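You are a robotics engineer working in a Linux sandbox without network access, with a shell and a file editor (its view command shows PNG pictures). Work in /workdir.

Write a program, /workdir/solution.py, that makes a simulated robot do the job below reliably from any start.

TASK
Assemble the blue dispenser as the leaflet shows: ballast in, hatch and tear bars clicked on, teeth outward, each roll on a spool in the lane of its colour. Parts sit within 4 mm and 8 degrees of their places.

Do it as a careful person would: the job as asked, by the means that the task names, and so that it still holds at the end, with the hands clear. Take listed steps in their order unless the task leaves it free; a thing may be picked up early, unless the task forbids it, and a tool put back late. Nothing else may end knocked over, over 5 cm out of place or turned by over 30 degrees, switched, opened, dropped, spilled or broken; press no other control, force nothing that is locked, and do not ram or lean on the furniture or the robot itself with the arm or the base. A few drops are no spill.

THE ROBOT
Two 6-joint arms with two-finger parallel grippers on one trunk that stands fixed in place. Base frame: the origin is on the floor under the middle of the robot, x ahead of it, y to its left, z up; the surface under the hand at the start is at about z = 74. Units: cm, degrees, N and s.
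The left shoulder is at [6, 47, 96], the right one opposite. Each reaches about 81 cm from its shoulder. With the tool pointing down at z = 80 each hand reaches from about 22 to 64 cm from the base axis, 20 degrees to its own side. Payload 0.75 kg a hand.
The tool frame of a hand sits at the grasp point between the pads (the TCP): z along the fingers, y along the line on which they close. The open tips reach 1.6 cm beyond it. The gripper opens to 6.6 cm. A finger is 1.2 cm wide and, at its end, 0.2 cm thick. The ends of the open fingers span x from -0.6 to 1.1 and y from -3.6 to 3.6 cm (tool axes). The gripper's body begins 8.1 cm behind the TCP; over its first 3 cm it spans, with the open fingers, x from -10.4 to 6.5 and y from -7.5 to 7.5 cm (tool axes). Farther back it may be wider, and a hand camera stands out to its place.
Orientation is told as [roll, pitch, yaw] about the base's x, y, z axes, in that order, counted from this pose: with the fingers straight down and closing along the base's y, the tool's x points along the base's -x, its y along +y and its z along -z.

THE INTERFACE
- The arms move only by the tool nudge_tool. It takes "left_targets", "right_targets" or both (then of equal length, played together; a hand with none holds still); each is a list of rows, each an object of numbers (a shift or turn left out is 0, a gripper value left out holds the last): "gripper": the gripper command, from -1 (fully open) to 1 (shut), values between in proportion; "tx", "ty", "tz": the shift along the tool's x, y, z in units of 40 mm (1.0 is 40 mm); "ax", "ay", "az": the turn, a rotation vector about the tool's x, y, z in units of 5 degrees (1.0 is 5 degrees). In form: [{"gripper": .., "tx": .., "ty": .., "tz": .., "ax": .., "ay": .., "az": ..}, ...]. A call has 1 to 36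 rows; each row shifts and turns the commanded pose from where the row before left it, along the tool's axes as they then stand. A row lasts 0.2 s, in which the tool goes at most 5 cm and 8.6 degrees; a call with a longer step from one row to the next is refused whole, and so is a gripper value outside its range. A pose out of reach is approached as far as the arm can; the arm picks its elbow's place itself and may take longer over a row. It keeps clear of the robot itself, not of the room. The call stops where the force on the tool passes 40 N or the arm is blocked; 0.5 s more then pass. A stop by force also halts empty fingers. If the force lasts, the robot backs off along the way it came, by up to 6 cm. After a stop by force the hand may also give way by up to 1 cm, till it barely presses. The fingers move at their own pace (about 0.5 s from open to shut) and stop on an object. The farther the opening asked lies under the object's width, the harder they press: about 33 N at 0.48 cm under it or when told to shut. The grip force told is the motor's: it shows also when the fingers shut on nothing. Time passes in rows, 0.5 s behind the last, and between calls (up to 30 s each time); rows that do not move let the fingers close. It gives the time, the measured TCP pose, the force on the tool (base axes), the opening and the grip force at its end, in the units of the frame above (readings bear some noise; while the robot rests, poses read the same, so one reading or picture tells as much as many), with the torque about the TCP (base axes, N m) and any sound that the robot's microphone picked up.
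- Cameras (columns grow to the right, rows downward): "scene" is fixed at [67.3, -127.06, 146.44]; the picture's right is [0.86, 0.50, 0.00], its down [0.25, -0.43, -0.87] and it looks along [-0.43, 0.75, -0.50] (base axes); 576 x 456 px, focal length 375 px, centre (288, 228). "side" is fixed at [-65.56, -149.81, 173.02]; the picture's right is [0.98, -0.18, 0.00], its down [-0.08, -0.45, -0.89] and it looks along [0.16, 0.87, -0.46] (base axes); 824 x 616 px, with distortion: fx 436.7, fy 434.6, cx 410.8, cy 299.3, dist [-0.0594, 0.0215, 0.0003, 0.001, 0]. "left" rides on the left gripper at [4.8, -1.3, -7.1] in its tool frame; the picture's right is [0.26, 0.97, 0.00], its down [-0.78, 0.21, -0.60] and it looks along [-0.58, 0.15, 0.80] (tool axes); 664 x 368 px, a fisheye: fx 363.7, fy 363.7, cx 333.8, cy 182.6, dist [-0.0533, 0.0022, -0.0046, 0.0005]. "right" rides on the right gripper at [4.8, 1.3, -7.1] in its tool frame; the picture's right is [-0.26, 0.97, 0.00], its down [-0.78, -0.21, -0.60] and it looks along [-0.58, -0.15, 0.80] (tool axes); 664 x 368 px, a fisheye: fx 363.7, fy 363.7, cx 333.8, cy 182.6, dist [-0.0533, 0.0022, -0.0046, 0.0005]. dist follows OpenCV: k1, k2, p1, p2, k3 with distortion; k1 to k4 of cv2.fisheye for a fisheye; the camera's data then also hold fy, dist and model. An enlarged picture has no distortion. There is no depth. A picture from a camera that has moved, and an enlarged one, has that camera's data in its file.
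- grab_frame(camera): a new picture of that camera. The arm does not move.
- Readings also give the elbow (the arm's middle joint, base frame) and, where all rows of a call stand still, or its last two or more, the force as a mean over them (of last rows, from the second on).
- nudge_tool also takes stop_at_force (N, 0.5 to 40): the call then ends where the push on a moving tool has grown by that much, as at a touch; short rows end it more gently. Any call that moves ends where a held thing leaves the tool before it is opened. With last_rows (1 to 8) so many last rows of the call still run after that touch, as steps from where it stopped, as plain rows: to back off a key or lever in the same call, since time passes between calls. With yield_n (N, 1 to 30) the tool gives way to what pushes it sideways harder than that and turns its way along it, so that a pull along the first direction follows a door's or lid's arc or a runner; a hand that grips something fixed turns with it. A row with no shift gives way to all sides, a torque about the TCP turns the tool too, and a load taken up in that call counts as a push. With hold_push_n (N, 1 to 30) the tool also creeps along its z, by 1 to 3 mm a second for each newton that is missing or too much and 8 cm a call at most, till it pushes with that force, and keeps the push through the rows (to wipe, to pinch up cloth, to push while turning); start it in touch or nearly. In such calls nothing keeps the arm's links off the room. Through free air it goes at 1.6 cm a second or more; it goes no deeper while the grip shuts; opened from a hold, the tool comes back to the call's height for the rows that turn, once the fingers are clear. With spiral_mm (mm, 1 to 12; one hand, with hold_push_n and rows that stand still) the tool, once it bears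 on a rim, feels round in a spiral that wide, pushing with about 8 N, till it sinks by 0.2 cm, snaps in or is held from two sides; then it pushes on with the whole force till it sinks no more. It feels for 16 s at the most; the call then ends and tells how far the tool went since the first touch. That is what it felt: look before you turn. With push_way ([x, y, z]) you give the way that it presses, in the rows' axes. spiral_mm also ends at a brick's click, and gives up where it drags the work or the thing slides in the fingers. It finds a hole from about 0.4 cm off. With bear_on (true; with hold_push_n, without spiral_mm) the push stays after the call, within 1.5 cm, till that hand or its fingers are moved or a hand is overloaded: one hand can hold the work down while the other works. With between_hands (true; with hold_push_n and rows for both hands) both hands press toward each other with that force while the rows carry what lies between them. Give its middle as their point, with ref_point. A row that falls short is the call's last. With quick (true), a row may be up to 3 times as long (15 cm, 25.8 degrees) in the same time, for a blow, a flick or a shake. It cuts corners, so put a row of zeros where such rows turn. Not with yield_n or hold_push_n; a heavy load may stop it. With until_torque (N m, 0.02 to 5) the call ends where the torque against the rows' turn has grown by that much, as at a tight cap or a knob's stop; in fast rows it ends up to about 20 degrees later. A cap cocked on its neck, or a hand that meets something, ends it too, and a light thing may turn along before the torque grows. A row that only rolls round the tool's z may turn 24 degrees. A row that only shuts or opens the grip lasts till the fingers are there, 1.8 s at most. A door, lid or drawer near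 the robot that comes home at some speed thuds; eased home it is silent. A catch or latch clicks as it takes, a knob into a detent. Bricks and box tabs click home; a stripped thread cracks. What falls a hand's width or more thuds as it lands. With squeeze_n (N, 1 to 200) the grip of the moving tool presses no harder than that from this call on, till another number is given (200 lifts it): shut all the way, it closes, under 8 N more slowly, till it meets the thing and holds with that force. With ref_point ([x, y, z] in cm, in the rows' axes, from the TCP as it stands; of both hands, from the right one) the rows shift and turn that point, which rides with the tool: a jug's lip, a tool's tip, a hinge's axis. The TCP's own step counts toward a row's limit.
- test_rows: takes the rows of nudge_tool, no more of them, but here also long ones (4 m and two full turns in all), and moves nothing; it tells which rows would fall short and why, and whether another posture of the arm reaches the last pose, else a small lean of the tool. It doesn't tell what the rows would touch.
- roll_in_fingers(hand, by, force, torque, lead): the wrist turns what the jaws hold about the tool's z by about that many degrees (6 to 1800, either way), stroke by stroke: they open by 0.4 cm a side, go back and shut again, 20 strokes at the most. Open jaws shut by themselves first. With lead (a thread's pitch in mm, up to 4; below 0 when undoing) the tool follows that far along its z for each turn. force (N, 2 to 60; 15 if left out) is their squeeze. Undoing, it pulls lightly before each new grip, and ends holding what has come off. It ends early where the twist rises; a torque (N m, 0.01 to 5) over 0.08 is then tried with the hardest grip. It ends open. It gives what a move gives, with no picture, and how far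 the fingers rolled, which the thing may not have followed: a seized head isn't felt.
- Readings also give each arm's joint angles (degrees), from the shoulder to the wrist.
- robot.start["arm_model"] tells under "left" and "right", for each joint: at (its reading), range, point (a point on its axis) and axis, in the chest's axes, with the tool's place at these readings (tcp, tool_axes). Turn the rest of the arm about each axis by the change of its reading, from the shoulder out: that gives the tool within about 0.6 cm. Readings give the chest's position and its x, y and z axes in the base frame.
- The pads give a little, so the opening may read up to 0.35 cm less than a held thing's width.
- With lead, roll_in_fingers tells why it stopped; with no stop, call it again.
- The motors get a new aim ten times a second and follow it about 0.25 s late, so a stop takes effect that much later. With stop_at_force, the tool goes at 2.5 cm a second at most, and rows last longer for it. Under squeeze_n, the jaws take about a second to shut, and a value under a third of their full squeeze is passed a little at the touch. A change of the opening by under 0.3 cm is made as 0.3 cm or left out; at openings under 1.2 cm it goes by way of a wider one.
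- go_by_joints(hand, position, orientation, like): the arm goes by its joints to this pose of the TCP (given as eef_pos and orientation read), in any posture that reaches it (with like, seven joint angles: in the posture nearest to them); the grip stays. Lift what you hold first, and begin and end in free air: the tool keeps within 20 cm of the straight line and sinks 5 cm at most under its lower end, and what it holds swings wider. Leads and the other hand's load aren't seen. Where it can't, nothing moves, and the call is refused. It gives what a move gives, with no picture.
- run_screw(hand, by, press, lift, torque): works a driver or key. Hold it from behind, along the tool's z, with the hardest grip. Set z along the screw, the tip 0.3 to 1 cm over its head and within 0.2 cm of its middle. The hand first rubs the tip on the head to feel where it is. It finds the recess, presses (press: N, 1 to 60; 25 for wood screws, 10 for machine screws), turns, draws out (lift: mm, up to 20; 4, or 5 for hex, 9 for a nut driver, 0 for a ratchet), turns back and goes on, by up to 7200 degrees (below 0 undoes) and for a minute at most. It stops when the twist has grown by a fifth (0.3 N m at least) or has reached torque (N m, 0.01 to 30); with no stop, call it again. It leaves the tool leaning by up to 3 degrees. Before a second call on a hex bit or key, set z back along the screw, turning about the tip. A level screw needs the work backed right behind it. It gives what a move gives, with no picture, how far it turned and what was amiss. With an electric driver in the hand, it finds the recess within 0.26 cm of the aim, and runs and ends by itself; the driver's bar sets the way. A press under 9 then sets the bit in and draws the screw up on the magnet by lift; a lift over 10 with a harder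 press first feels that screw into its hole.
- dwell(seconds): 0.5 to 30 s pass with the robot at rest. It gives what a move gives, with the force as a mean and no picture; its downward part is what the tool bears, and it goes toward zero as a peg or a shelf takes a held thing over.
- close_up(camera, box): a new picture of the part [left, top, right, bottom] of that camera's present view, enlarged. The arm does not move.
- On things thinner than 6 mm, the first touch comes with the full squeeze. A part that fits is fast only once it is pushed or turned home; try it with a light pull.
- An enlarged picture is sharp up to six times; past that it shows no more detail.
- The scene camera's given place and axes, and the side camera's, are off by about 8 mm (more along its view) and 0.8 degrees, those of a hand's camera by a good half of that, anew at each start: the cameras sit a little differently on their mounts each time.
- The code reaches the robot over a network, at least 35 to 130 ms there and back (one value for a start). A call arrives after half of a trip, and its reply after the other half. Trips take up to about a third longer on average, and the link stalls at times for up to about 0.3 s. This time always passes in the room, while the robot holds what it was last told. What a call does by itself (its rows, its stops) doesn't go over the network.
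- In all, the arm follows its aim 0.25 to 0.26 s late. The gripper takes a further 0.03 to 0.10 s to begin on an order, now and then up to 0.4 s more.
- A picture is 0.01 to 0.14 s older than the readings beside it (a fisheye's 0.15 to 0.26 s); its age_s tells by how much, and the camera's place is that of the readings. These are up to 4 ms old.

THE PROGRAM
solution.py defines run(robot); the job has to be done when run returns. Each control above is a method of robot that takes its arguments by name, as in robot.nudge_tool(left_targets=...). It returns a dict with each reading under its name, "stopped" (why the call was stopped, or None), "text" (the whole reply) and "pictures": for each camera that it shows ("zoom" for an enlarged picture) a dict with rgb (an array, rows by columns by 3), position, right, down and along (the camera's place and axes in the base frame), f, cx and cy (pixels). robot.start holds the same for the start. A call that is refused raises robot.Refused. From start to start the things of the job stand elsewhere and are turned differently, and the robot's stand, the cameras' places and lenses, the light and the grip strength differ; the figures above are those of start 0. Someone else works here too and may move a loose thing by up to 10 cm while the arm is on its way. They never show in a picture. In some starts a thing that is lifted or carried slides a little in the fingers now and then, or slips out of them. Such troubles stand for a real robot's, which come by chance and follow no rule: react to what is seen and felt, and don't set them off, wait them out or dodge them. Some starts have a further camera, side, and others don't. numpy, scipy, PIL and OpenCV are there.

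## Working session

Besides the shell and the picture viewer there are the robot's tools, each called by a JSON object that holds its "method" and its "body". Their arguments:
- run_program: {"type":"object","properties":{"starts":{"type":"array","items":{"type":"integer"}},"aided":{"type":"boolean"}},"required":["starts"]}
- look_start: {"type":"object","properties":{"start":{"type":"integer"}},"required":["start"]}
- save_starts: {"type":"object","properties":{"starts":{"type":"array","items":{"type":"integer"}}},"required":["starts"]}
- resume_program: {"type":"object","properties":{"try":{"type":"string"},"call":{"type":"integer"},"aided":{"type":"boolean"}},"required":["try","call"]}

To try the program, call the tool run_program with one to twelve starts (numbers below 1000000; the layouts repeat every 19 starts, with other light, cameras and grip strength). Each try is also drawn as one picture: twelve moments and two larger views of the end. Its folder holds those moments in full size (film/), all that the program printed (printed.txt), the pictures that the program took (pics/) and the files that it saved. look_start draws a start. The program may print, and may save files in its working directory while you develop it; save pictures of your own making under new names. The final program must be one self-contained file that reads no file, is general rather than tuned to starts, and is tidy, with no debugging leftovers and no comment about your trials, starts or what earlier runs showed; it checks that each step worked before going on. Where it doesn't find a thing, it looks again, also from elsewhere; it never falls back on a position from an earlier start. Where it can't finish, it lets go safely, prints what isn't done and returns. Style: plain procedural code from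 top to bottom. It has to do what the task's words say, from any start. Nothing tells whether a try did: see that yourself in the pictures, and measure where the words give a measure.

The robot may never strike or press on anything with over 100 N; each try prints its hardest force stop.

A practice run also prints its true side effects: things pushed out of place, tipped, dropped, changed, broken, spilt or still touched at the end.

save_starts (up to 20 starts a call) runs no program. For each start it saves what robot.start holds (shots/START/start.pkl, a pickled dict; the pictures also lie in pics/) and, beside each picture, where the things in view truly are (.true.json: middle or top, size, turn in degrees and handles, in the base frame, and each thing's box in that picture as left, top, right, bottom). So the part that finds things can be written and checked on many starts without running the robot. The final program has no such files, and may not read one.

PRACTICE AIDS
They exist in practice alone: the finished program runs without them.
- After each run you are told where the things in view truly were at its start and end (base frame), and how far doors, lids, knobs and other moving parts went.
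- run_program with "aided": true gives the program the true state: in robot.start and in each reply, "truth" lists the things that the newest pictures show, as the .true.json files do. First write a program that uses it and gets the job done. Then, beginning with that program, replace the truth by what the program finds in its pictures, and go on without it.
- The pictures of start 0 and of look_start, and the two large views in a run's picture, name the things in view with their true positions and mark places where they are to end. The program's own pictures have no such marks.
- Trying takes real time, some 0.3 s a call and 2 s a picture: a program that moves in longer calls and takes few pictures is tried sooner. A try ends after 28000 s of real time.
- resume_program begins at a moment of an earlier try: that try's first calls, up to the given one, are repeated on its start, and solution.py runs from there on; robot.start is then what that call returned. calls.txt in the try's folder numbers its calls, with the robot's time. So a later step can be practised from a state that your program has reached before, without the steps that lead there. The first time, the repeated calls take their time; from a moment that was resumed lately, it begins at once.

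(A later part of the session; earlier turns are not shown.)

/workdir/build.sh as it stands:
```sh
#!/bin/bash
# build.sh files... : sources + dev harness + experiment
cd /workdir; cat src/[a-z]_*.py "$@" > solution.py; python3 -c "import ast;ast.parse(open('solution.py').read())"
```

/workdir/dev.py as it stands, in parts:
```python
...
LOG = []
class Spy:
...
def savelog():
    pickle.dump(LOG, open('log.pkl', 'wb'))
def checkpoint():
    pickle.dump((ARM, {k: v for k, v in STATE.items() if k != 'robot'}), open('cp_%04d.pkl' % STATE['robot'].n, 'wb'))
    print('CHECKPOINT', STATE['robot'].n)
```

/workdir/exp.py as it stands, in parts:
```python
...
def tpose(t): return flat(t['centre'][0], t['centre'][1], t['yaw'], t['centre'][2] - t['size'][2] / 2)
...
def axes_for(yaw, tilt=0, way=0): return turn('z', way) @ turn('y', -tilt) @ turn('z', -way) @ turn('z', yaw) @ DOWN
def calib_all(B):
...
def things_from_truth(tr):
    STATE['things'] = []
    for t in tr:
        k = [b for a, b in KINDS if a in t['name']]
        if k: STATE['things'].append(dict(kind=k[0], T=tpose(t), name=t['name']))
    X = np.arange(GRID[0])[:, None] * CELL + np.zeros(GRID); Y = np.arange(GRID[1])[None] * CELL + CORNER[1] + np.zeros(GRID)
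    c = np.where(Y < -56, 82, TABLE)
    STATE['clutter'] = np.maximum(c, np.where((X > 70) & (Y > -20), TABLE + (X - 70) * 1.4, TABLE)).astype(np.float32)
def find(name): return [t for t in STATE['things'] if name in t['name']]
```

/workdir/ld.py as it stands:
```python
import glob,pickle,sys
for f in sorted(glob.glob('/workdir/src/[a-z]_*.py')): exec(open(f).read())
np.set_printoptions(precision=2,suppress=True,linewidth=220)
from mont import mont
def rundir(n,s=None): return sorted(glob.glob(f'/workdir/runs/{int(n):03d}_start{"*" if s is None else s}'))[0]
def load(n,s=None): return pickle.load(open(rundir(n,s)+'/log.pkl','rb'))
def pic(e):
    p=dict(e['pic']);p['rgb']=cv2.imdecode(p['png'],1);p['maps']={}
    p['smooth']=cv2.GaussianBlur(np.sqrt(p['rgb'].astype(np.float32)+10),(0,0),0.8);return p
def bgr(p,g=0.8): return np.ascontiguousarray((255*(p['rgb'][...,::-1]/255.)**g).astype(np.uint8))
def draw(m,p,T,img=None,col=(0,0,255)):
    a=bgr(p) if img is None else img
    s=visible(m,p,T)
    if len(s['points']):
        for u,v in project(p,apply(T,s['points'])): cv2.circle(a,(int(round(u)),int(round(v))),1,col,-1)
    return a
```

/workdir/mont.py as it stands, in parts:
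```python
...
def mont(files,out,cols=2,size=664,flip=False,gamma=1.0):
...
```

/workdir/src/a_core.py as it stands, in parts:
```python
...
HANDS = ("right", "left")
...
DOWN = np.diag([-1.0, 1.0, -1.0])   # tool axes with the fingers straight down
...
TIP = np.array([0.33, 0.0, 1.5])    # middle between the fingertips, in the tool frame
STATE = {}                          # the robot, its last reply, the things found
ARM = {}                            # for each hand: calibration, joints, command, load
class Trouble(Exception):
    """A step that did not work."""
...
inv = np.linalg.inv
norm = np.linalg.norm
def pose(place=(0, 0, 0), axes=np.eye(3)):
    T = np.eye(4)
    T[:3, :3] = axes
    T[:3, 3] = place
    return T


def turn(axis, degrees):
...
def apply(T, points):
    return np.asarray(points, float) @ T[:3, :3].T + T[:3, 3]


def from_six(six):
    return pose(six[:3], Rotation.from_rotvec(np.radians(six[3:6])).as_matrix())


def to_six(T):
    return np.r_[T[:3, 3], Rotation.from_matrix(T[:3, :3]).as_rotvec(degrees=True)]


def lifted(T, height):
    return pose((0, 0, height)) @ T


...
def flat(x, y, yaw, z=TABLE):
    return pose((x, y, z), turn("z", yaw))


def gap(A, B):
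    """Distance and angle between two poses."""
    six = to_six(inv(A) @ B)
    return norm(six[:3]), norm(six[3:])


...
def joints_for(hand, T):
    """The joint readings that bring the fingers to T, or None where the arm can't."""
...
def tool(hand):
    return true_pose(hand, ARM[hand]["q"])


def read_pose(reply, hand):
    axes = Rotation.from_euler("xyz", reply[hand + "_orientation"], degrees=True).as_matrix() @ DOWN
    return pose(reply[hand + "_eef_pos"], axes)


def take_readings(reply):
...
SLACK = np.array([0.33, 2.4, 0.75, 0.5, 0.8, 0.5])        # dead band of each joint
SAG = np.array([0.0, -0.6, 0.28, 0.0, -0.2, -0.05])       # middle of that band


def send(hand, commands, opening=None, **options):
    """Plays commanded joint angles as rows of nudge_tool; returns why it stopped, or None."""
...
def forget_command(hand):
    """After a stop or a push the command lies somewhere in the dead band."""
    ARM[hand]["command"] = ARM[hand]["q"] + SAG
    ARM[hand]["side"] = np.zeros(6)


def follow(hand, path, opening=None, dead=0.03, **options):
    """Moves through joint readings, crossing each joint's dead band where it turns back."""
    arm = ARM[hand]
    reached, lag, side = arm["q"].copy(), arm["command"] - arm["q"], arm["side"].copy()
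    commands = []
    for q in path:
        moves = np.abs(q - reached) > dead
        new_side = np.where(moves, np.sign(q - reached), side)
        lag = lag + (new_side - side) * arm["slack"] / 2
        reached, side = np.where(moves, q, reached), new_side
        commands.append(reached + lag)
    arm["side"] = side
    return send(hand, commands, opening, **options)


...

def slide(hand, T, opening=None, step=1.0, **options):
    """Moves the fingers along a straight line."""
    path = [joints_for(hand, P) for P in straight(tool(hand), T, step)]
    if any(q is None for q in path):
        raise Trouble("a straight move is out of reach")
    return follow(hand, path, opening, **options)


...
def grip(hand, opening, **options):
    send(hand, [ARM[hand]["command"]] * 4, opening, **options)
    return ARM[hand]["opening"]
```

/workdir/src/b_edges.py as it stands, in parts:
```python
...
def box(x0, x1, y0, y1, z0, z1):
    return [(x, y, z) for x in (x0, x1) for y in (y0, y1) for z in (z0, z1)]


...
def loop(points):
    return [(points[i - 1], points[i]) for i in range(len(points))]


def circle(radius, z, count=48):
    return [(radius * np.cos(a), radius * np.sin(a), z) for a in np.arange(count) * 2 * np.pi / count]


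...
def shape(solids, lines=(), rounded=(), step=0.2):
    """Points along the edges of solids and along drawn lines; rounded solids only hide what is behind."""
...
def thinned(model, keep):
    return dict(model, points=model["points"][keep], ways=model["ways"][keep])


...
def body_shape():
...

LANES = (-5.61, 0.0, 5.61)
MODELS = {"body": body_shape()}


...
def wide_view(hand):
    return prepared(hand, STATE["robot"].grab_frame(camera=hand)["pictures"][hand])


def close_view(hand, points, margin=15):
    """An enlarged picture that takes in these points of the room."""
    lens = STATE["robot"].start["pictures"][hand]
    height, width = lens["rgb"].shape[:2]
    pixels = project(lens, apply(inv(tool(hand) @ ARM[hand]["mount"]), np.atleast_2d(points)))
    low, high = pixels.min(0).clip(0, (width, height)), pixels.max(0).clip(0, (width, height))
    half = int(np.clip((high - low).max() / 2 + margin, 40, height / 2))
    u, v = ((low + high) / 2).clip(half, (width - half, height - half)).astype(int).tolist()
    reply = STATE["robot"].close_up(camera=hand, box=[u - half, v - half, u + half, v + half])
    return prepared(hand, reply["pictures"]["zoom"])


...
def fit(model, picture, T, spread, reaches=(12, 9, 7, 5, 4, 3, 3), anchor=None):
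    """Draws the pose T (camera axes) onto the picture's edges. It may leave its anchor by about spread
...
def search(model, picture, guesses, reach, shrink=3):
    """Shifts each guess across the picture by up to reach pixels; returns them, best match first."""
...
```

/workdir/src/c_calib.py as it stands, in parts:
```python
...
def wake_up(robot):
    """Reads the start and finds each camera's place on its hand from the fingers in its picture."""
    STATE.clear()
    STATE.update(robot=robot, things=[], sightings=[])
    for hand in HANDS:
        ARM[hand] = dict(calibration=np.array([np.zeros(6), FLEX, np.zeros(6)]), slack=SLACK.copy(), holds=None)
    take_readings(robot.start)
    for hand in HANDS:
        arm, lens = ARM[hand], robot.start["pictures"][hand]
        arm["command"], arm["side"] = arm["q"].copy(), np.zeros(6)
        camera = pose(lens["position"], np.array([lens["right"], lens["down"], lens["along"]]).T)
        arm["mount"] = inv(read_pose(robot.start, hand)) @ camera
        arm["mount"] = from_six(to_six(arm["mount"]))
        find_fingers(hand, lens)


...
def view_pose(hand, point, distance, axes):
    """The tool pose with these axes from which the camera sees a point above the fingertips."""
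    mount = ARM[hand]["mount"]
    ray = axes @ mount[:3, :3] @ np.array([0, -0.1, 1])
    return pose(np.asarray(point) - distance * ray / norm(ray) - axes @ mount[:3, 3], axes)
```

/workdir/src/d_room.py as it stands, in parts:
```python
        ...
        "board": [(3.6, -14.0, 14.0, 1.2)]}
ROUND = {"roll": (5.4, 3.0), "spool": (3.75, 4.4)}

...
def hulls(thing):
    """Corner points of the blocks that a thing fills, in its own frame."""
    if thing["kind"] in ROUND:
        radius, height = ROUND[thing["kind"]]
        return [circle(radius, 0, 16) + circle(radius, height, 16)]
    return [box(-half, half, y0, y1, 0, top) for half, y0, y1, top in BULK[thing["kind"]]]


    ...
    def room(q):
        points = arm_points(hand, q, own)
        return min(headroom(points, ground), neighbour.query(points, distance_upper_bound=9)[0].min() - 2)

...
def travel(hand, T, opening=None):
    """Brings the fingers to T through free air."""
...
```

```bash
cd /workdir && python3 - <<'E'
import re
s=open('src/a_core.py').read()
a=s.index('def follow(');b=s.index('def slide(')
s=s[:a]+'''def follow(hand, path, opening=None, **options):
    """Moves through joint readings, crossing each joint's dead band where it turns back."""
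    arm = ARM[hand]
    reached, lag, side = arm["q"].copy(), arm["command"] - arm["q"], arm["side"].copy()
    commands = []
    for q in path:
        moves = np.abs(q - reached) > STICK
        new_side = np.where(moves, np.sign(q - reached), side)
        lag = lag + (new_side - side) * SLACK / 2
        reached, side = np.where(moves, q, reached), new_side
        commands.append(reached + lag)
    arm["side"] = side
    return send(hand, commands, opening, **options)


def settle(hand, T, within=0.06, tries=10, point=TIP, way=(0, 0, -1)):
    """Backs off and comes in again along way until a point of the tool is that near; returns its miss."""
    arm = ARM[hand]
    goal, behind = joints_for(hand, T), joints_for(hand, pose(-0.5 * np.array(way)) @ T)
    if goal is None or behind is None:
        raise Trouble("a pose is out of reach")
    side = np.where((np.abs(goal - behind) > 0.05) | (arm["side"] == 0), np.copysign(1, goal - behind), arm["side"])
    for attempt in range(tries + 1):
        miss = apply(T, point) - apply(tool(hand), point)
        across = norm(miss - way * np.array(miss @ way))
        left = max(across, abs(miss @ way) / 2.5, gap(tool(hand), T)[1] / 12)
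        if left < within * (1 + attempt / tries) or attempt == tries:
            return left
        aim = arm["command"] + (side - arm["side"]) * SLACK / 2 + (goal - arm["q"]) * (1 if attempt < 2 else 0.55)
        arm["side"] = side
        if send(hand, [aim - side * BACK * share for share in (1, 1, 0.5, 0.25, 0)]):
            return left


'''+s[b:]
s=s.replace('''SAG = np.array([0.0, -0.6, 0.28, 0.0, -0.2, -0.05])       # middle of that band
''','''SAG = np.array([0.0, -0.6, 0.28, 0.0, -0.2, -0.05])       # middle of that band
STICK = np.array([0.06, 0.04, 0.1, 0.2, 0.12, 0.3])       # steps too small to be worth a joint's jump
BACK = np.array([0.8, 3.2, 1.4, 1.2, 1.6, 1.2])           # enough to get each joint moving the other way
''')
open('src/a_core.py','w').write(s)
s=open('src/c_calib.py').read().replace(', slack=SLACK.copy()','');open('src/c_calib.py','w').write(s)
s=open('src/d_room.py').read().replace('arm["slack"]','SLACK');open('src/d_room.py','w').write(s)
s=open('src/b_edges.py').read()
s=s.replace('''LANES = (-5.61, 0.0, 5.61)
MODELS = {"body": body_shape()}
''','''def tube(inner, outer, z0, z1, count=16):
    rims = [circle(radius, z, count) for radius in (inner / np.cos(np.pi / count), outer) for z in (z0, z1)]
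    return [[rim[i - 1] for rim in rims] + [rim[i] for rim in rims] for i in range(count)]


def round_shape(circles, rounded):
    """Circles (radius, height) on both faces of a thing that is alike either way up."""
    lines = [line for radius, z in circles for side in (-1, 1)
             for line in loop(circle(radius, side * z, 64 if radius > 1 else 20))]
    return shape([], lines, rounded, step=1.0)


def bar_shape():
    teeth = [(0.1505 * (i - 11), -1.395 if i % 2 else -1.245, 1.11) for i in range(23)]
    model = shape([box(-1.695, 1.695, -0.785, 0.785, 0, 1.11), box(-1.695, 1.695, -1.23, -0.785, 0.91, 1.11)],
                  list(zip(teeth, teeth[1:])), step=0.1)
    return thinned(model, np.abs(model["points"][:, 1] + 1.23) > 1e-3)


LANES = (-5.61, 0.0, 5.61)
ROLL_EDGES, ROLL_WALL = [(5.41, 1.5), (4.06, 1.5), (3.82, 1.5)], tube(3.82, 5.41, -1.5, 1.5)
SPOOL_EDGES = [(3.59, 1.5), (3.3, 1.5), (3.3, 0.2), (0.8, 0.2), (0.8, 1.5), (0.32, 2.2)]
SPOOL_CORE = [circle(radius, -z, 16) + circle(radius, z, 16) for radius, z in ((3.5, 0.2), (0.8, 1.5), (0.4, 2.1))]
MODELS = {"body": body_shape(), "bar": bar_shape(),
          "ballast": shape([box(-4.885, 4.885, -1.385, 1.385, 0, 1.18), box(-2.48, 2.48, -0.585, 0.585, 1.18, 2.08)]),
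          "hatch": shape([box(-4.88, 4.88, -1.43, 1.43, 0, 0.45), box(-5.37, 5.37, -1.865, 1.865, 0.45, 0.73),
                          box(-2.125, 2.125, -0.575, 0.575, 0.73, 1.8)]),
          "board": shape([box(-3.6, 3.6, -14, 14, 0, 1.2)], step=0.4),
          "roll": round_shape(ROLL_EDGES, ROLL_WALL),
          "spool": round_shape(SPOOL_EDGES + [(3.75, 1.34)], tube(3.3, 3.62, -1.5, 1.5) + SPOOL_CORE
                               + tube(3.5, 3.75, -1.3, 1.3, 12)),
          "reel": round_shape(ROLL_EDGES + SPOOL_EDGES, tube(3.3, 5.41, -1.5, 1.5) + SPOOL_CORE)}
''')
open('src/b_edges.py','w').write(s)
s=open('src/d_room.py').read()
s=s.replace('ROUND = {"roll": (5.4, 3.0), "spool": (3.75, 4.4)}','ROUND = {"roll": (5.4, 1.5), "spool": (3.75, 1.5), "reel": (5.4, 1.5)}')
s=s.replace('''        radius, height = ROUND[thing["kind"]]
        return [circle(radius, 0, 16) + circle(radius, height, 16)]''','''        drums = [ROUND[thing["kind"]]] + [(0.4, 2.2)] * (thing["kind"] != "roll")
        return [circle(radius, -half, 16) + circle(radius, half, 16) for radius, half in drums]''')
open('src/d_room.py','w').write(s)
s=open('exp.py').read()
s=s.replace("        if k: STATE['things'].append(dict(kind=k[0], T=tpose(t), name=t['name']))","        if k: STATE['things'].append(dict(kind=k[0], T=lifted(tpose(t), {'roll': 1.5, 'spool': 2.2, 'body': 74.13 - tpose(t)[2, 3]}.get(k[0], 0)), name=t['name']))")
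s+='''
def restore(robot):
    import base64, zlib
    arm, state, n = pickle.loads(zlib.decompress(base64.b64decode(CP)))
    ARM.update(arm); STATE.update(state); STATE['robot'] = Spy(robot); STATE['robot'].n = n
'''
open('exp.py','w').write(s)
s=open('dev.py').read().replace("if k != 'robot'}), open","if k not in ('robot', 'reply')}, STATE['robot'].n), open")
open('dev.py','w').write(s)
E
cat > mkcp.py <<'E'
import sys,glob,zlib,base64
f=glob.glob(f'runs/{int(sys.argv[1]):03d}_start{sys.argv[3] if len(sys.argv)>3 else "*"}/cp_{int(sys.argv[2]):04d}.pkl')[0]
open('cp.py','w').write('\nCP = %r\n'%base64.b64encode(zlib.compress(open(f,'rb').read())))
E
cat > src/e_look.py <<'E'


# ---------------------------------------------------------------- close looks at known things

ON_TOP = (1.0, 1.0, 0.12, 0.4, 0.4, 10)       # how far a standing thing may be from where it is expected
IN_HAND = (0.5, 0.5, 0.5, 5, 5, 5)


def where(thing):
    return tool(thing["hand"]) @ thing["in_hand"] if thing.get("hand") else thing["T"]


def outline(thing):
    return np.vstack([apply(where(thing), corners) for corners in hulls(thing)])


def screened(picture, things):
    """The picture, knowing that these things hide what lies behind them."""
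    screens = [(inv(where(thing)) @ picture["camera"], MODELS[thing["kind"]]["planes"]) for thing in things]
    return dict(picture, screens=picture["screens"] + screens)


def refine(thing, picture, spread, reach=0.6, turns=(0,)):
    """Fits a thing near where it is expected (reach in cm); returns the match and its pose in the room."""
    model, T = MODELS[thing["kind"]], inv(picture["camera"]) @ where(thing)
    scale = picture["f"] / norm(T[:3, 3])
    guesses = search(model, picture, [T @ flat(0, 0, angle, 0) for angle in turns], reach * scale)[:2] + [T]
    quality, found = max((fit(model, picture, guess, spread, anchor=T) for guess in guesses), key=lambda pair: pair[0])
    return quality, picture["camera"] @ found
E
cat > x3.py <<'E'

def grasp_pose(kind, along, tilt=0, flip=0):
    tip = {'ballast': 1.4, 'hatch': 0.95, 'bar': 0.35}[kind] + .5 * abs(np.sin(np.radians(tilt)))
    axes = turn('z', along + flip) @ DOWN @ turn('y', tilt)
    return pose(np.array([0, 0, tip]) - axes @ TIP, axes)
def show(tag, h, T=None):
    r = STATE['reply']; print('%-10s n=%d' % (tag, STATE['robot'].n), 'err', None if T is None else np.r_[apply(tool(h), TIP) - apply(T, TIP), to_six(inv(T) @ tool(h))[3:]], 'F', r[h + '_contact_force'], 'open', r[h + '_opening'], r[h + '_grasp_force'])
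def pick(h, t, G, opening):
    travel(h, lifted(t['T'] @ G, 3), opening); STATE['tag'] = 'pick ' + t['kind']
    q, T = refine(t, close_view(h, outline(t)), ON_TOP, 1.0, (-4, 0, 4)); print('seen', t['kind'], q, to_six(inv(t['T']) @ T)); t['T'] = T
    P = T @ G
    print('settle', settle(h, lifted(P, 2), .1)); show('hover', h, lifted(P, 2))
    slide(h, lifted(P, .6)); show('low', h, lifted(P, .6)); slide(h, P); show('down', h, P)
    grip(h, 0); show('shut', h, P)
    t['hand'], t['in_hand'] = h, inv(tool(h)) @ t['T']; ARM[h]['holds'] = t
    slide(h, lifted(P, 4)); show('up', h, lifted(P, 4)); inhand(h, t)
def inhand(h, t, pic=None):
    STATE['tag'] = 'hand ' + t['kind']
    q, T = refine(t, pic or close_view(h, outline(t)), IN_HAND, .4); print('inhand', q, to_six(inv(where(t)) @ T)); t['in_hand'] = inv(tool(h)) @ T
def over(h, t, S, height):
    body = find('body')[0]; STATE['tag'] = 'over ' + t['kind']
    pic = close_view(h, np.vstack([outline(t), apply(body['T'] @ S, box(-4, 4, -4, 4, -1, 1))]))
    inhand(h, t, pic)
    q, T = refine(body, screened(pic, [t]), (.5, .5, .2, .4, .4, 1), .4); print('body', q, to_six(inv(body['T']) @ T)); body['T'] = T
    P = T @ S @ inv(t['in_hand']); n = STATE['robot'].n
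    slide(h, lifted(P, height + .5)); slide(h, lifted(P, height))
    print('settle', settle(h, lifted(P, height), point=t['in_hand'][:3, 3]), STATE['robot'].n - n); rel('over', t, S)
    return P
def rel(tag, t, S):
    r = STATE['reply']; h = t['hand']; print('%-10s n=%d' % (tag, STATE['robot'].n), 'rel', to_six(inv(find('body')[0]['T'] @ S) @ where(t)), 'F', r[h + '_contact_force'], r[h + '_opening'])
def push(h, force, rows=5, **kw):
    way = (read_pose(STATE['reply'], h)[:3, :3].T @ tool(h)[:3, :3]).T @ (read_pose(STATE['reply'], h)[:3, :3].T @ [0, 0, -1])
    way = tool(h)[:3, :3].T @ [0, 0, -1]
    take_readings(STATE['robot'].nudge_tool(**{h + '_targets': [{}] * rows}, hold_push_n=force, push_way=way.tolist(), **kw)); forget_command(h)
def let_go(h, opening):
    t = ARM[h]['holds']; t['T'] = where(t); t['hand'] = None; ARM[h]['holds'] = None
    grip(h, opening); T = tool(h); slide(h, lifted(T, 4)); show('clear', h, lifted(T, 4)); return t
def verify(h, t, S):
    body = find('body')[0]; STATE['tag'] = 'verify ' + t['kind']
    pic = close_view(h, np.vstack([outline(t), apply(body['T'] @ S, box(-4, 4, -4, 4, -1, 1))]))
    q, T = refine(body, screened(pic, [t]), (.5, .5, .2, .4, .4, 1), .4); print('body', q, to_six(inv(body['T']) @ T)); body['T'] = T
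    q, T = refine(t, screened(pic, [body]), IN_HAND, .4); print('verify', q, to_six(inv(body['T'] @ S) @ T)); t['T'] = T
def best_flip(h, t, S, along):
    B = find('body')[0]['T']; o = []
    for flip in (0, 180):
        for sym in ((0,) if t['kind'] == 'bar' else (0, 180)):
            G = grasp_pose(t['kind'], along, 0, flip); S2 = S @ flat(0, 0, sym, 0)
            qs = [joints_for(h, lifted(X @ G, 3)) for X in (t['T'], B @ S2)]
            if all(q is not None for q in qs): o.append((max(abs(q[5]) for q in qs), G, S2))
    return min(o, key=lambda a: a[0])[1:]
E
cat > x4.py <<'E'
def run(robot):
    wake_up(Spy(robot)); things_from_truth(robot.start['truth'])
    try:
        body = find('body')[0]; body['T'] = calib_all(body['T']); checkpoint()
        h = 'right'
        t = find('weight')[0]; G, S = best_flip(h, t, pose((0, -5.36, 1.02)), 0)
        pick(h, t, G, 3.0); travel(h, lifted(body['T'] @ S @ inv(t['in_hand']), 6))
        P = over(h, t, S, 3.4); checkpoint()
        for z in (2.8, 2.2, 1.2, .6): slide(h, lifted(P, z)); rel('z%g' % z, t, S)
        push(h, 4); rel('push', t, S)
        let_go(h, 1.7); verify(h, t, S); checkpoint()
        t = find('hatch')[0]; G, S = best_flip(h, t, pose((0, -5.36, 3.79 - .45)), 0)
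        pick(h, t, G, 3.0); travel(h, lifted(body['T'] @ S @ inv(t['in_hand']), 4))
        P = over(h, t, S, .9); checkpoint()
        slide(h, lifted(P, .4)); rel('touch', t, S)
        for f in (4, 8, 12, 16, 20, 25): push(h, f); rel('push%d' % f, t, S)
        let_go(h, 2.2); verify(h, t, S); checkpoint()
        t = min(find('tear'), key=lambda t: t['T'][0, 3]); G, S = best_flip(h, t, pose((5.61, -9.525, 6.99)), 90)
        pick(h, t, G, 5.0); checkpoint(); travel(h, lifted(body['T'] @ S @ inv(t['in_hand']), 3))
        P = over(h, t, S, 1.0); checkpoint()
        slide(h, lifted(P, .5)); rel('touch', t, S)
        for f in (4, 8, 12, 16, 20, 25): push(h, f); rel('push%d' % f, t, S)
        let_go(h, 4.4); verify(h, t, S); checkpoint()
    finally: savelog()
E
./build.sh dev.py exp.py x3.py x4.py; python3 -c "
exec(open('solution.py').read())
for k,m in MODELS.items(): print(k,len(m['points']),len(m['planes']))"
```

```text
body 3718 33
bar 292 2
ballast 396 2
hatch 668 3
board 360 1
roll 384 16
spool 632 31
reel 888 19
```

{"method": "run_program", "body": {"starts": [9], "aided": true}}

```text
start 9: the program ran to its end; ended at 193 s after 107 calls; force stops 0; side effects: none; picture: runs/014_start9/film.png
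truly, at the start (base frame, cm): blue dispenser body middle [42.9, -0.1, 78.6], turned -83.0 degrees; axle spool middle [28.9, 14.5, 76.7], turned 93.0 degrees; cream stay tape roll middle [51.9, -40.3, 75.5], turned 179.0 degrees; axle spool middle [38.9, 15.1, 76.7], turned 93.0 degrees; purple stay tape roll middle [55.8, 32.3, 75.5], turned 149.0 degrees; axle spool middle [48.9, 15.7, 76.7], turned 93.0 degrees; red stay tape roll middle [29.7, 26.0, 75.5], turned -84.0 degrees; iron ballast weight middle [34.5, -32.2, 75.0], turned -164.0 degrees; steel tear bar middle [60.6, -16.8, 74.5], turned 140.0 degrees; steel tear bar middle [59.7, -7.8, 74.5], turned -27.0 degrees; steel tear bar middle [41.8, -23.7, 74.5], turned 71.0 degrees; black ballast hatch middle [48.6, -19.7, 74.9], turned 105.0 degrees; spool board middle [38.9, 15.1, 74.6], turned -87.0 degrees
truly, at the end (base frame, cm): blue dispenser body middle [43.0, -0.1, 78.6], turned -83.0 degrees; axle spool middle [28.9, 14.5, 76.7], turned 93.0 degrees; cream stay tape roll middle [51.9, -40.3, 75.5], turned 179.0 degrees; axle spool middle [38.9, 15.1, 76.7], turned 93.0 degrees; purple stay tape roll middle [55.8, 32.3, 75.5], turned 149.0 degrees; axle spool middle [48.9, 15.7, 76.7], turned 93.0 degrees; red stay tape roll middle [29.7, 26.0, 75.5], turned -84.0 degrees; iron ballast weight middle [37.6, -0.8, 76.4], turned -83.0 degrees; steel tear bar middle [60.6, -16.8, 74.5], turned 140.0 degrees; steel tear bar middle [59.7, -7.8, 74.5], turned -27.0 degrees; steel tear bar middle [34.0, -6.8, 81.8], turned -85.0 degrees; black ballast hatch middle [37.6, -0.7, 78.5], turned 97.0 degrees; spool board middle [38.9, 15.1, 74.6], turned -87.0 degrees
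POINT 71
touch      n=72 rel [ 0.06 -0.15  0.47  0.08  0.05 -0.08] F [-14.3, -18.9, 1.5] 1.07
push4      n=73 rel [ 0.05 -0.08  0.28  0.28  0.06  0.02] F [-3.7, -1.8, 9.2] 1.07
push8      n=74 rel [ 0.06 -0.08  0.27  0.18  0.05  0.02] F [-3.3, -1.7, 11.2] 1.07
push12     n=75 rel [ 0.07 -0.09  0.26  0.18  0.05  0.02] F [-3.2, -4.9, 16.7] 1.07
push16     n=76 rel [ 0.08 -0.09  0.25  0.19 -0.04  0.02] F [-5.0, -4.5, 18.3] 1.07
push20     n=77 rel [ 0.09 -0.1   0.23  0.19 -0.04  0.02] F [-6.3, -7.3, 23.3] 1.1
push25     n=78 rel [ 0.11 -0.12  0.2   0.09 -0.05  0.03] F [-7.4, -9.9, 26.8] 1.1
   [79]  heard: snap
clear      n=80 err [-0.39 -0.6  -3.09 -1.1   1.4  -0.52] F [-1.2, -0.8, -6.9] open 2.2 0.0
body 0.732793 [-0.08  0.06  0.    0.06 -0.12 -0.09]
verify 0.82613695 [-0.05  0.01  0.14 -0.19  0.62 -0.07]
CHECKPOINT 81
seen bar 0.8733557 [ 0.21 -0.16  0.05 -0.21  0.11  0.81]
settle 0.02500731672734762
hover      n=85 err [-0.02  0.01 -0.04 -0.08 -0.03 -0.05] F [2.6, 2.3, 4.9] open 5.0 0.0
low        n=86 err [-0.03  0.01 -0.05 -0.16 -0.05 -0.07] F [1.3, 2.6, 4.8] open 5.0 0.1
down       n=87 err [ 0.01  0.04 -0.01 -0.05  0.04 -0.08] F [2.9, 2.7, 3.7] open 5.0 0.0
shut       n=88 err [ 0.02  0.04 -0.05  0.05  0.03 -0.08] F [3.6, 3.9, 6.0] open 3.35 33.2
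up         n=89 err [ 0.06  0.02  0.33  0.02  0.29 -0.1 ] F [-0.1, 0.6, -7.9] open 3.35 33.1
inhand 0.83896226 [ 0.02 -0.02  0.03 -0.52  0.17  0.22]
CHECKPOINT 90
inhand 0.84844697 [-0.05 -0.02  0.04  0.68  2.08  1.29]
body 0.74460185 [-0.07 -0.1  -0.06 -0.38  0.1  -0.03]
settle 0.03709216081113503 5
over       n=97 rel [ 0.03  0.02  1.06 -0.02  0.19  0.23] F [2.3, 2.2, 4.2] 3.35
CHECKPOINT 97
touch      n=98 rel [-0.02 -0.12  0.57 -0.22  0.   -0.26] F [-6.2, -9.0, 4.4] 3.35
push4      n=99 rel [-0.07 -0.03  0.2  -0.12  0.01 -0.25] F [-2.5, -3.6, 8.3] 3.35
push8      n=100 rel [-0.1  -0.02  0.2  -0.03  0.11 -0.25] F [0.8, -1.7, 12.5] 3.35
push12     n=101 rel [-0.11 -0.    0.18 -0.03  0.11 -0.25] F [-0.3, -3.3, 16.1] 3.35
   [102]  heard: snap
push16     n=102 rel [-0.06  0.    0.04 -0.03  0.02 -0.25] F [-1.0, -5.0, 17.4] 3.35
push20     n=103 rel [-0.07  0.01  0.03  0.07  0.12 -0.25] F [-0.8, -3.1, 22.8] 3.35
push25     n=104 rel [-0.08  0.06 -0.06  0.26  0.33 -0.25] F [-0.7, -3.4, 28.4] 3.35
clear      n=106 err [-0.48 -0.36 -1.14  0.78  1.03  0.2 ] F [-0.2, -0.6, -7.6] open 4.35 0.0
body 0.68000466 [ 0.05 -0.01 -0.02 -0.   -0.13  0.08]
verify 0.91158843 [-0.01 -0.02  0.06 -0.13  0.99 -1.35]
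CHECKPOINT 107
```

```bash
cd /workdir && sed -n '/^cal/,/POINT 71/p' runs/014_start9/printed.txt; cat > pv.py <<'E'
exec(open('/workdir/ld.py').read())
import argparse
p=argparse.ArgumentParser();p.add_argument('run');p.add_argument('-t',default='');p.add_argument('-n',default='');p.add_argument('-S',default=None);p.add_argument('-c',type=int,default=4);p.add_argument('-s',type=int,default=400);p.add_argument('-o',default='v/a.png');p.add_argument('-g',type=float,default=.75)
a=p.parse_args();L=load(a.run,a.S);ims=[]
def want(n):
    if not a.n: return True
    for w in a.n.split(','):
        lo,hi=(w.split('-')*2)[:2]
        if int(lo)<=n<=int(hi): return True
for e in L:
    if e['kind']=='pic' and any(t in str(e['tag']) for t in a.t.split(',')) and want(e['n']):
        P=pic(e);im=bgr(P,a.g)
        for kind,T in e.get('fits',[]): draw(MODELS[kind],P,inv(P['camera'])@T,im)
        cv2.putText(im,'%d %s %s'%(e['n'],P['hand'][0],e['tag']),(4,24),0,.8,(0,255,255),2);ims.append(im)
mont(ims,a.o,a.c,a.s);print(len(ims))
E
python3 pv.py 14 -t hand,over,verify -c 3 -s 500
```

```text
cal [0.48 1.78 1.28 0.96 1.37 1.21 0.78 0.76 0.67 1.02 0.56 1.31 0.91 1.82] [43.16 -0.1  74.13] -82.67903634468786
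[[0.56, -0.14, 0.11, -1.0, -1.59, 4.11], [0.0, 0.01, 0.02, 0.31, 0.3, 0.0], [0.08, 0.0, 0.01, 0.26, -0.2, 0.0]]
[[1.04, -0.35, 0.33, -2.3, -0.04, 0.87], [0.0, -0.01, 0.0, 0.35, 0.33, 0.0], [0.05, -0.03, 0.14, -0.16, -0.13, 0.0]]
CHECKPOINT 31
seen ballast 0.8645381 [-0.36  0.03  0.07 -0.05 -0.13  0.73]
settle 0.11578432004100496
hover      n=35 err [-0.05  0.1  -0.02  0.1   0.12 -0.19] F [-1.1, -0.9, 4.0] open 3.0 0.1
low        n=36 err [ 0.01 -0.15 -0.02  0.17  0.22  0.18] F [1.7, 1.3, 4.7] open 3.0 0.1
down       n=37 err [ 0.03  0.    0.05  0.13 -0.08 -0.03] F [2.9, 0.8, 4.7] open 3.0 0.1
shut       n=38 err [ 0.06  0.02  0.03  0.02 -0.27 -0.03] F [2.7, -0.2, 8.3] open 1.15 33.7
up         n=39 err [-0.1   0.08  0.04  0.05  0.12 -0.05] F [-0.3, -1.6, -11.1] open 1.15 33.2
inhand 0.7514078 [-0.04 -0.02  0.   -0.72  0.19 -0.05]
inhand 0.76797473 [ 0.01 -0.01  0.05  0.11 -0.39 -0.09]
body 0.62749755 [-0.02  0.06  0.08  0.36  0.16 -0.06]
settle 0.07431996014649127 5
over       n=47 rel [ 0.06 -0.    3.22 -0.23 -0.29  0.09] F [-11.8, -17.9, -0.8] 1.15
CHECKPOINT 47
z2.8       n=48 rel [-0.06  0.02  2.96 -0.06  0.13  0.  ] F [-0.5, -1.1, 1.0] 1.15
z2.2       n=49 rel [-0.16  0.05  2.67  0.21  0.45  0.02] F [0.4, -0.9, 4.6] 1.15
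z1.2       n=50 rel [ 0.05  0.06  1.46 -0.08  0.22  0.24] F [0.0, -1.9, 7.8] 1.15
z0.6       n=51 rel [ 0.06  0.12  1.39  0.35 -0.13 -0.06] F [-9.6, -14.0, 14.4] 1.15
push       n=52 rel [ 0.09  0.1   1.38  0.45 -0.22 -0.05] F [-9.1, -14.7, 3.5] 1.15
clear      n=54 err [-0.13 -0.25 -1.05 -0.72  0.87  0.08] F [0.3, -0.4, -7.0] open 1.65 0.0
body 0.7276342 [-0.    0.01 -0.03  0.09  0.    0.17]
verify 0.58206254 [ 0.13 -0.04  0.75  2.71  1.57  0.39]
CHECKPOINT 55
seen hatch 0.80206585 [-0.09 -0.37  0.01  0.28 -0.13  0.89]
settle 0.03779896291829625
hover      n=58 err [-0.04  0.01  0.06  0.28  0.18 -0.06] F [2.9, 1.5, 4.6] open 2.95 0.0
low        n=59 err [-0.01  0.08 -0.01 -0.14 -0.1   0.22] F [-10.6, -7.0, 4.4] open 2.95 0.0
down       n=60 err [-0.07  0.01  0.09 -0.14 -0.01  0.21] F [3.0, 2.6, 4.8] open 2.95 0.1
shut       n=61 err [-0.07  0.01  0.09 -0.14 -0.01  0.21] F [-0.5, 0.8, 5.1] open 1.07 33.2
up         n=62 err [-0.06 -0.13 -0.13 -0.33 -0.05  0.18] F [-0.3, -0.7, -6.5] open 1.07 33.6
inhand 0.8420125 [ 0.01  0.09  0.04 -0.55  0.53 -0.22]
inhand 0.7244985 [-0.01 -0.    0.03 -0.31  0.18  0.03]
body 0.7804362 [ 0.02 -0.01  0.04 -0.23 -0.13 -0.13]
settle 0.04178749745510217 6
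over       n=71 rel [ 0.02  0.04  0.94 -0.3  -0.09 -0.07] F [1.9, 3.7, 4.0] 1.07
CHECKPOINT 71
9
```

View /workdir/v/a.png

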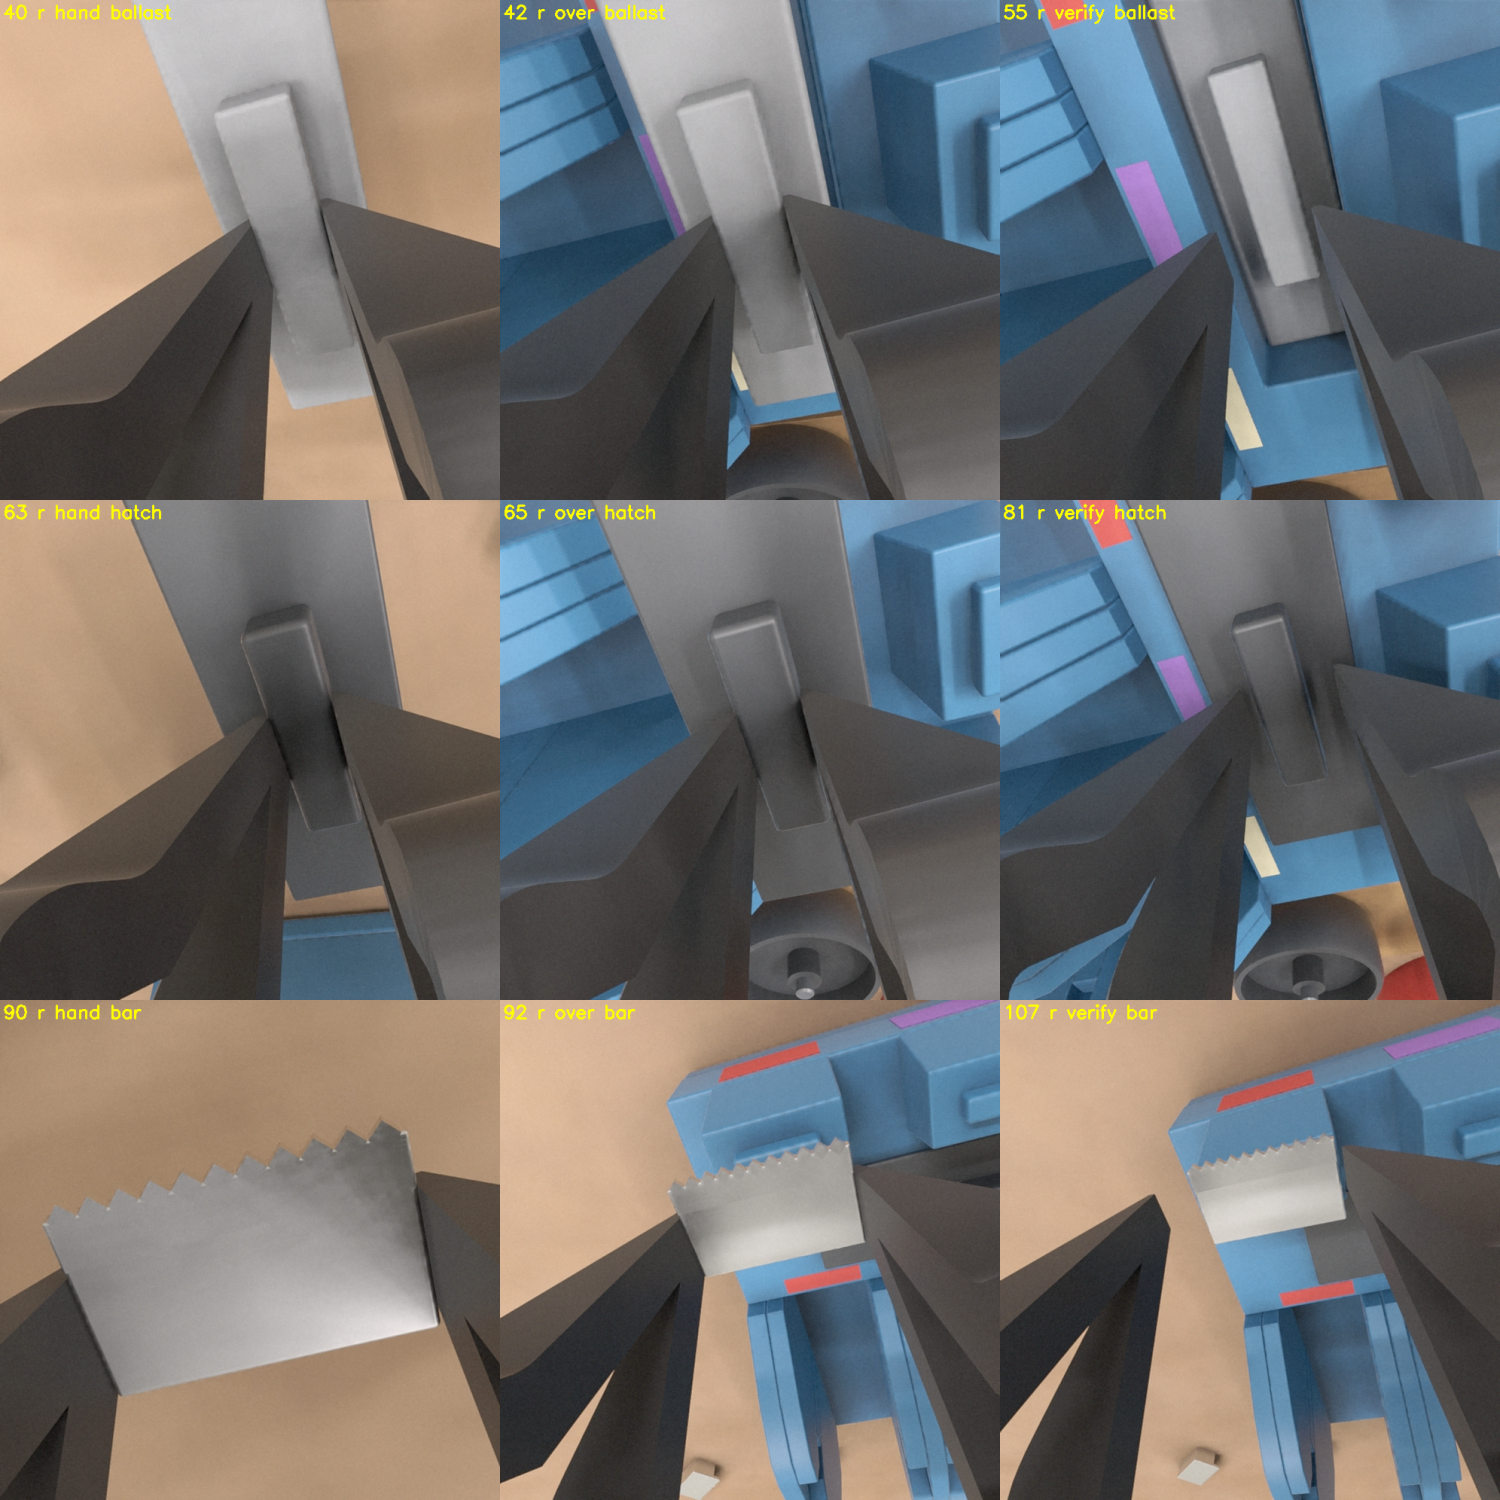

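```bash
cd /workdir && python3 - <<'E'
s=open('dev.py').read()
s+='''
_refine = refine
def refine(thing, picture, *a, **k):
    q, T = _refine(thing, picture, *a, **k)
    e = next(e for e in LOG[::-1] if e['kind'] == 'pic'); e.setdefault('fits', []).append((thing['kind'], T)); e.setdefault('priors', []).append((thing['kind'], where(thing), q))
    return q, T
'''
open('dev.py','w').write(s)
E
cat > x5.py <<'E'
def run(robot):
    restore(robot)
    try:
        h = 'right'; t = ARM[h]['holds']; body = find('body')[0]; S = pose((0, -5.36, 1.02))
        S = min((S, S @ flat(0, 0, 180, 0)), key=lambda S: gap(body['T'] @ S, where(t))[1])
        P = body['T'] @ S @ inv(t['in_hand'])
        for f in (3, 3, 6, 10): push(h, f, 8); rel('push%d' % f, t, S)
        STATE['tag'] = 'stuck'; pic = close_view(h, outline(t), 60); inhand(h, t, pic); rel('seen', t, S)
        q, T = refine(body, screened(pic, [t]), (.5, .5, .2, .4, .4, 1), .4); print('body', q, to_six(inv(body['T']) @ T)); body['T'] = T; rel('seen', t, S)
        wide_view(h)
        o = 'left'; travel(o, view_pose(o, apply(body['T'], (0, -5.36, 4)), 26, axes_for(-70, 45, -70))); close_view(o, apply(body['T'], box(-3, 3, -9, -2, 3, 9)))
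        push(h, 1, 10); rel('unload', t, S)
        let_go(h, 1.7); verify(h, t, S)
    finally: savelog()
E
python3 mkcp.py 14 47; ./build.sh dev.py exp.py x3.py cp.py x5.py
```

```text
(no output)
```

{"method": "resume_program", "body": {"try": "014_start9", "call": 47, "aided": true}}

```text
start 9: the program crashed; ended at 100 s after 0 calls; force stops 0; side effects: lane ballast is still touched; picture: runs/015_start9/film.png
truly, at the start (base frame, cm): blue dispenser body middle [42.9, -0.1, 78.6], turned -83.0 degrees; axle spool middle [28.9, 14.5, 76.7], turned 93.0 degrees; cream stay tape roll middle [51.9, -40.3, 75.5], turned 179.0 degrees; axle spool middle [38.9, 15.1, 76.7], turned 93.0 degrees; purple stay tape roll middle [55.8, 32.3, 75.5], turned 149.0 degrees; axle spool middle [48.9, 15.7, 76.7], turned 93.0 degrees; red stay tape roll middle [29.7, 26.0, 75.5], turned -84.0 degrees; iron ballast weight middle [34.5, -32.2, 75.0], turned -164.0 degrees; steel tear bar middle [60.6, -16.8, 74.5], turned 140.0 degrees; steel tear bar middle [59.7, -7.8, 74.5], turned -27.0 degrees; steel tear bar middle [41.8, -23.7, 74.5], turned 71.0 degrees; black ballast hatch middle [48.6, -19.7, 74.9], turned 105.0 degrees; spool board middle [38.9, 15.1, 74.6], turned -87.0 degrees
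truly, at the end (base frame, cm): blue dispenser body middle [42.9, -0.1, 78.6], turned -83.0 degrees; axle spool middle [28.9, 14.5, 76.7], turned 93.0 degrees; cream stay tape roll middle [51.9, -40.3, 75.5], turned 179.0 degrees; axle spool middle [38.9, 15.1, 76.7], turned 93.0 degrees; purple stay tape roll middle [55.8, 32.3, 75.5], turned 149.0 degrees; axle spool middle [48.9, 15.7, 76.7], turned 93.0 degrees; red stay tape roll middle [29.7, 26.0, 75.5], turned -84.0 degrees; iron ballast weight middle [37.6, -0.8, 79.4], turned -83.0 degrees; steel tear bar middle [60.6, -16.8, 74.5], turned 140.0 degrees; steel tear bar middle [59.7, -7.8, 74.5], turned -27.0 degrees; steel tear bar middle [41.8, -23.7, 74.5], turned 71.0 degrees; black ballast hatch middle [48.6, -19.7, 74.9], turned 105.0 degrees; spool board middle [38.9, 15.1, 74.6], turned -87.0 degrees; dispenser leaflet middle [78.7, 10.3, 87.3], turned -83.0 degrees
Traceback (most recent call last):
  File "solution.py", line 878, in run
    for f in (3, 3, 6, 10): push(h, f, 8); rel('push%d' % f, t, S)
                            ~~~~^^^^^^^^^
  File "solution.py", line 851, in push
    way = (read_pose(STATE['reply'], h)[:3, :3].T @ tool(h)[:3, :3]).T @ (read_pose(STATE['reply'], h)[:3, :3].T @ [0, 0, -1])
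                     ~~~~~^^^^^^^^^
KeyError: 'reply'
```

```bash
cd /workdir && python3 - <<'E'
s=open('exp.py').read()
s=s.replace("STATE['robot'].n = n\n","STATE['robot'].n = n; take_readings(robot.start)\n    for h in HANDS: ARM[h].setdefault('lens', dict(model='fisheye', f=363.7, fy=363.7, cx=333.8, cy=182.6, dist=[-0.0533, 0.0022, -0.0046, 0.0005], size=(664, 368)))\n")
open('exp.py','w').write(s)
s=open('x3.py').read()
s=s.replace("    way = (read_pose(STATE['reply'], h)[:3, :3].T @ tool(h)[:3, :3]).T @ (read_pose(STATE['reply'], h)[:3, :3].T @ [0, 0, -1])\n","")
open('x3.py','w').write(s)
s=open('src/b_edges.py').read()
s=s.replace('''    lens = STATE["robot"].start["pictures"][hand]
    height, width = lens["rgb"].shape[:2]
''','''    lens = ARM[hand]["lens"]
    width, height = lens["size"]
''')
open('src/b_edges.py','w').write(s)
s=open('src/c_calib.py').read()
s=s.replace('''        arm["mount"] = inv(read_pose(robot.start, hand)) @ camera
        arm["mount"] = from_six(to_six(arm["mount"]))
''','''        arm["mount"] = from_six(to_six(inv(read_pose(robot.start, hand)) @ camera))
        arm["lens"] = dict(lens, rgb=None, size=lens["rgb"].shape[1::-1])
''')
open('src/c_calib.py','w').write(s)
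E
./build.sh dev.py exp.py x3.py cp.py x5.py
```

```text
(no output)
```

{"method": "resume_program", "body": {"try": "014_start9", "call": 47, "aided": true}}

```text
start 9: the program crashed; ended at 109 s after 6 calls; force stops 0; side effects: lane ballast is still touched; picture: runs/016_start9/film.png
truly, at the start (base frame, cm): blue dispenser body middle [42.9, -0.1, 78.6], turned -83.0 degrees; axle spool middle [28.9, 14.5, 76.7], turned 93.0 degrees; cream stay tape roll middle [51.9, -40.3, 75.5], turned 179.0 degrees; axle spool middle [38.9, 15.1, 76.7], turned 93.0 degrees; purple stay tape roll middle [55.8, 32.3, 75.5], turned 149.0 degrees; axle spool middle [48.9, 15.7, 76.7], turned 93.0 degrees; red stay tape roll middle [29.7, 26.0, 75.5], turned -84.0 degrees; iron ballast weight middle [34.5, -32.2, 75.0], turned -164.0 degrees; steel tear bar middle [60.6, -16.8, 74.5], turned 140.0 degrees; steel tear bar middle [59.7, -7.8, 74.5], turned -27.0 degrees; steel tear bar middle [41.8, -23.7, 74.5], turned 71.0 degrees; black ballast hatch middle [48.6, -19.7, 74.9], turned 105.0 degrees; spool board middle [38.9, 15.1, 74.6], turned -87.0 degrees
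truly, at the end (base frame, cm): blue dispenser body middle [42.9, -0.1, 78.6], turned -83.0 degrees; axle spool middle [28.9, 14.5, 76.7], turned 93.0 degrees; cream stay tape roll middle [51.9, -40.3, 75.5], turned 179.0 degrees; axle spool middle [38.9, 15.1, 76.7], turned 93.0 degrees; purple stay tape roll middle [55.8, 32.3, 75.5], turned 149.0 degrees; axle spool middle [48.9, 15.7, 76.7], turned 93.0 degrees; red stay tape roll middle [29.7, 26.0, 75.5], turned -84.0 degrees; iron ballast weight middle [37.6, -0.7, 76.4], turned -83.0 degrees; steel tear bar middle [60.6, -16.8, 74.5], turned 140.0 degrees; steel tear bar middle [59.7, -7.8, 74.5], turned -27.0 degrees; steel tear bar middle [41.8, -23.7, 74.5], turned 71.0 degrees; black ballast hatch middle [48.6, -19.7, 74.9], turned 105.0 degrees; spool board middle [38.9, 15.1, 74.6], turned -87.0 degrees; dispenser leaflet middle [78.7, 10.3, 87.3], turned -83.0 degrees
push3      n=48 rel [ 0.01 -0.09  1.19 -0.34 -0.29  0.13] F [-5.1, -6.7, 0.4] 1.15
push3      n=49 rel [-0.08 -0.01  0.15 -0.06 -0.06  0.16] F [-1.9, -5.1, 7.9] 1.15
push6      n=50 rel [-0.08 -0.01  0.15 -0.06 -0.06  0.16] F [-1.8, -4.8, 8.0] 1.15
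push10     n=51 rel [-0.08  0.03  0.13  0.03  0.05  0.16] F [0.0, -3.4, 12.1] 1.15
inhand 0.8040099 [-0.05  0.03 -0.17 -0.01  0.59  0.14]
seen       n=52 rel [-0.14  0.06 -0.04  0.02  0.64  0.3 ] F [0.0, -3.4, 12.1] 1.15
body 0.71728605 [-0.    0.02  0.01  0.07 -0.14  0.15]
seen       n=52 rel [-0.15  0.04 -0.04 -0.05  0.78  0.15] F [0.0, -3.4, 12.1] 1.15
Traceback (most recent call last):
  File "solution.py", line 882, in run
    o = 'left'; travel(o, view_pose(o, apply(body['T'], (0, -5.36, 4)), 26, axes_for(-70, 45, -70))); close_view(o, apply(body['T'], box(-3, 3, -9, -2, 3, 9)))
                ~~~~~~^^^^^^^^^^^^^^^^^^^^^^^^^^^^^^^^^^^^^^^^^^^^^^^^^^^^^^^^^^^^^^^^^^^^^^^^^^^^^^
  File "solution.py", line 700, in travel
    raise Trouble("there is no free way for the %s arm" % hand)
<run_path>.Trouble: there is no free way for the left arm
```

```bash
cd /workdir && python3 pv.py 16 -c 2 -s 664
```

```text
2
```

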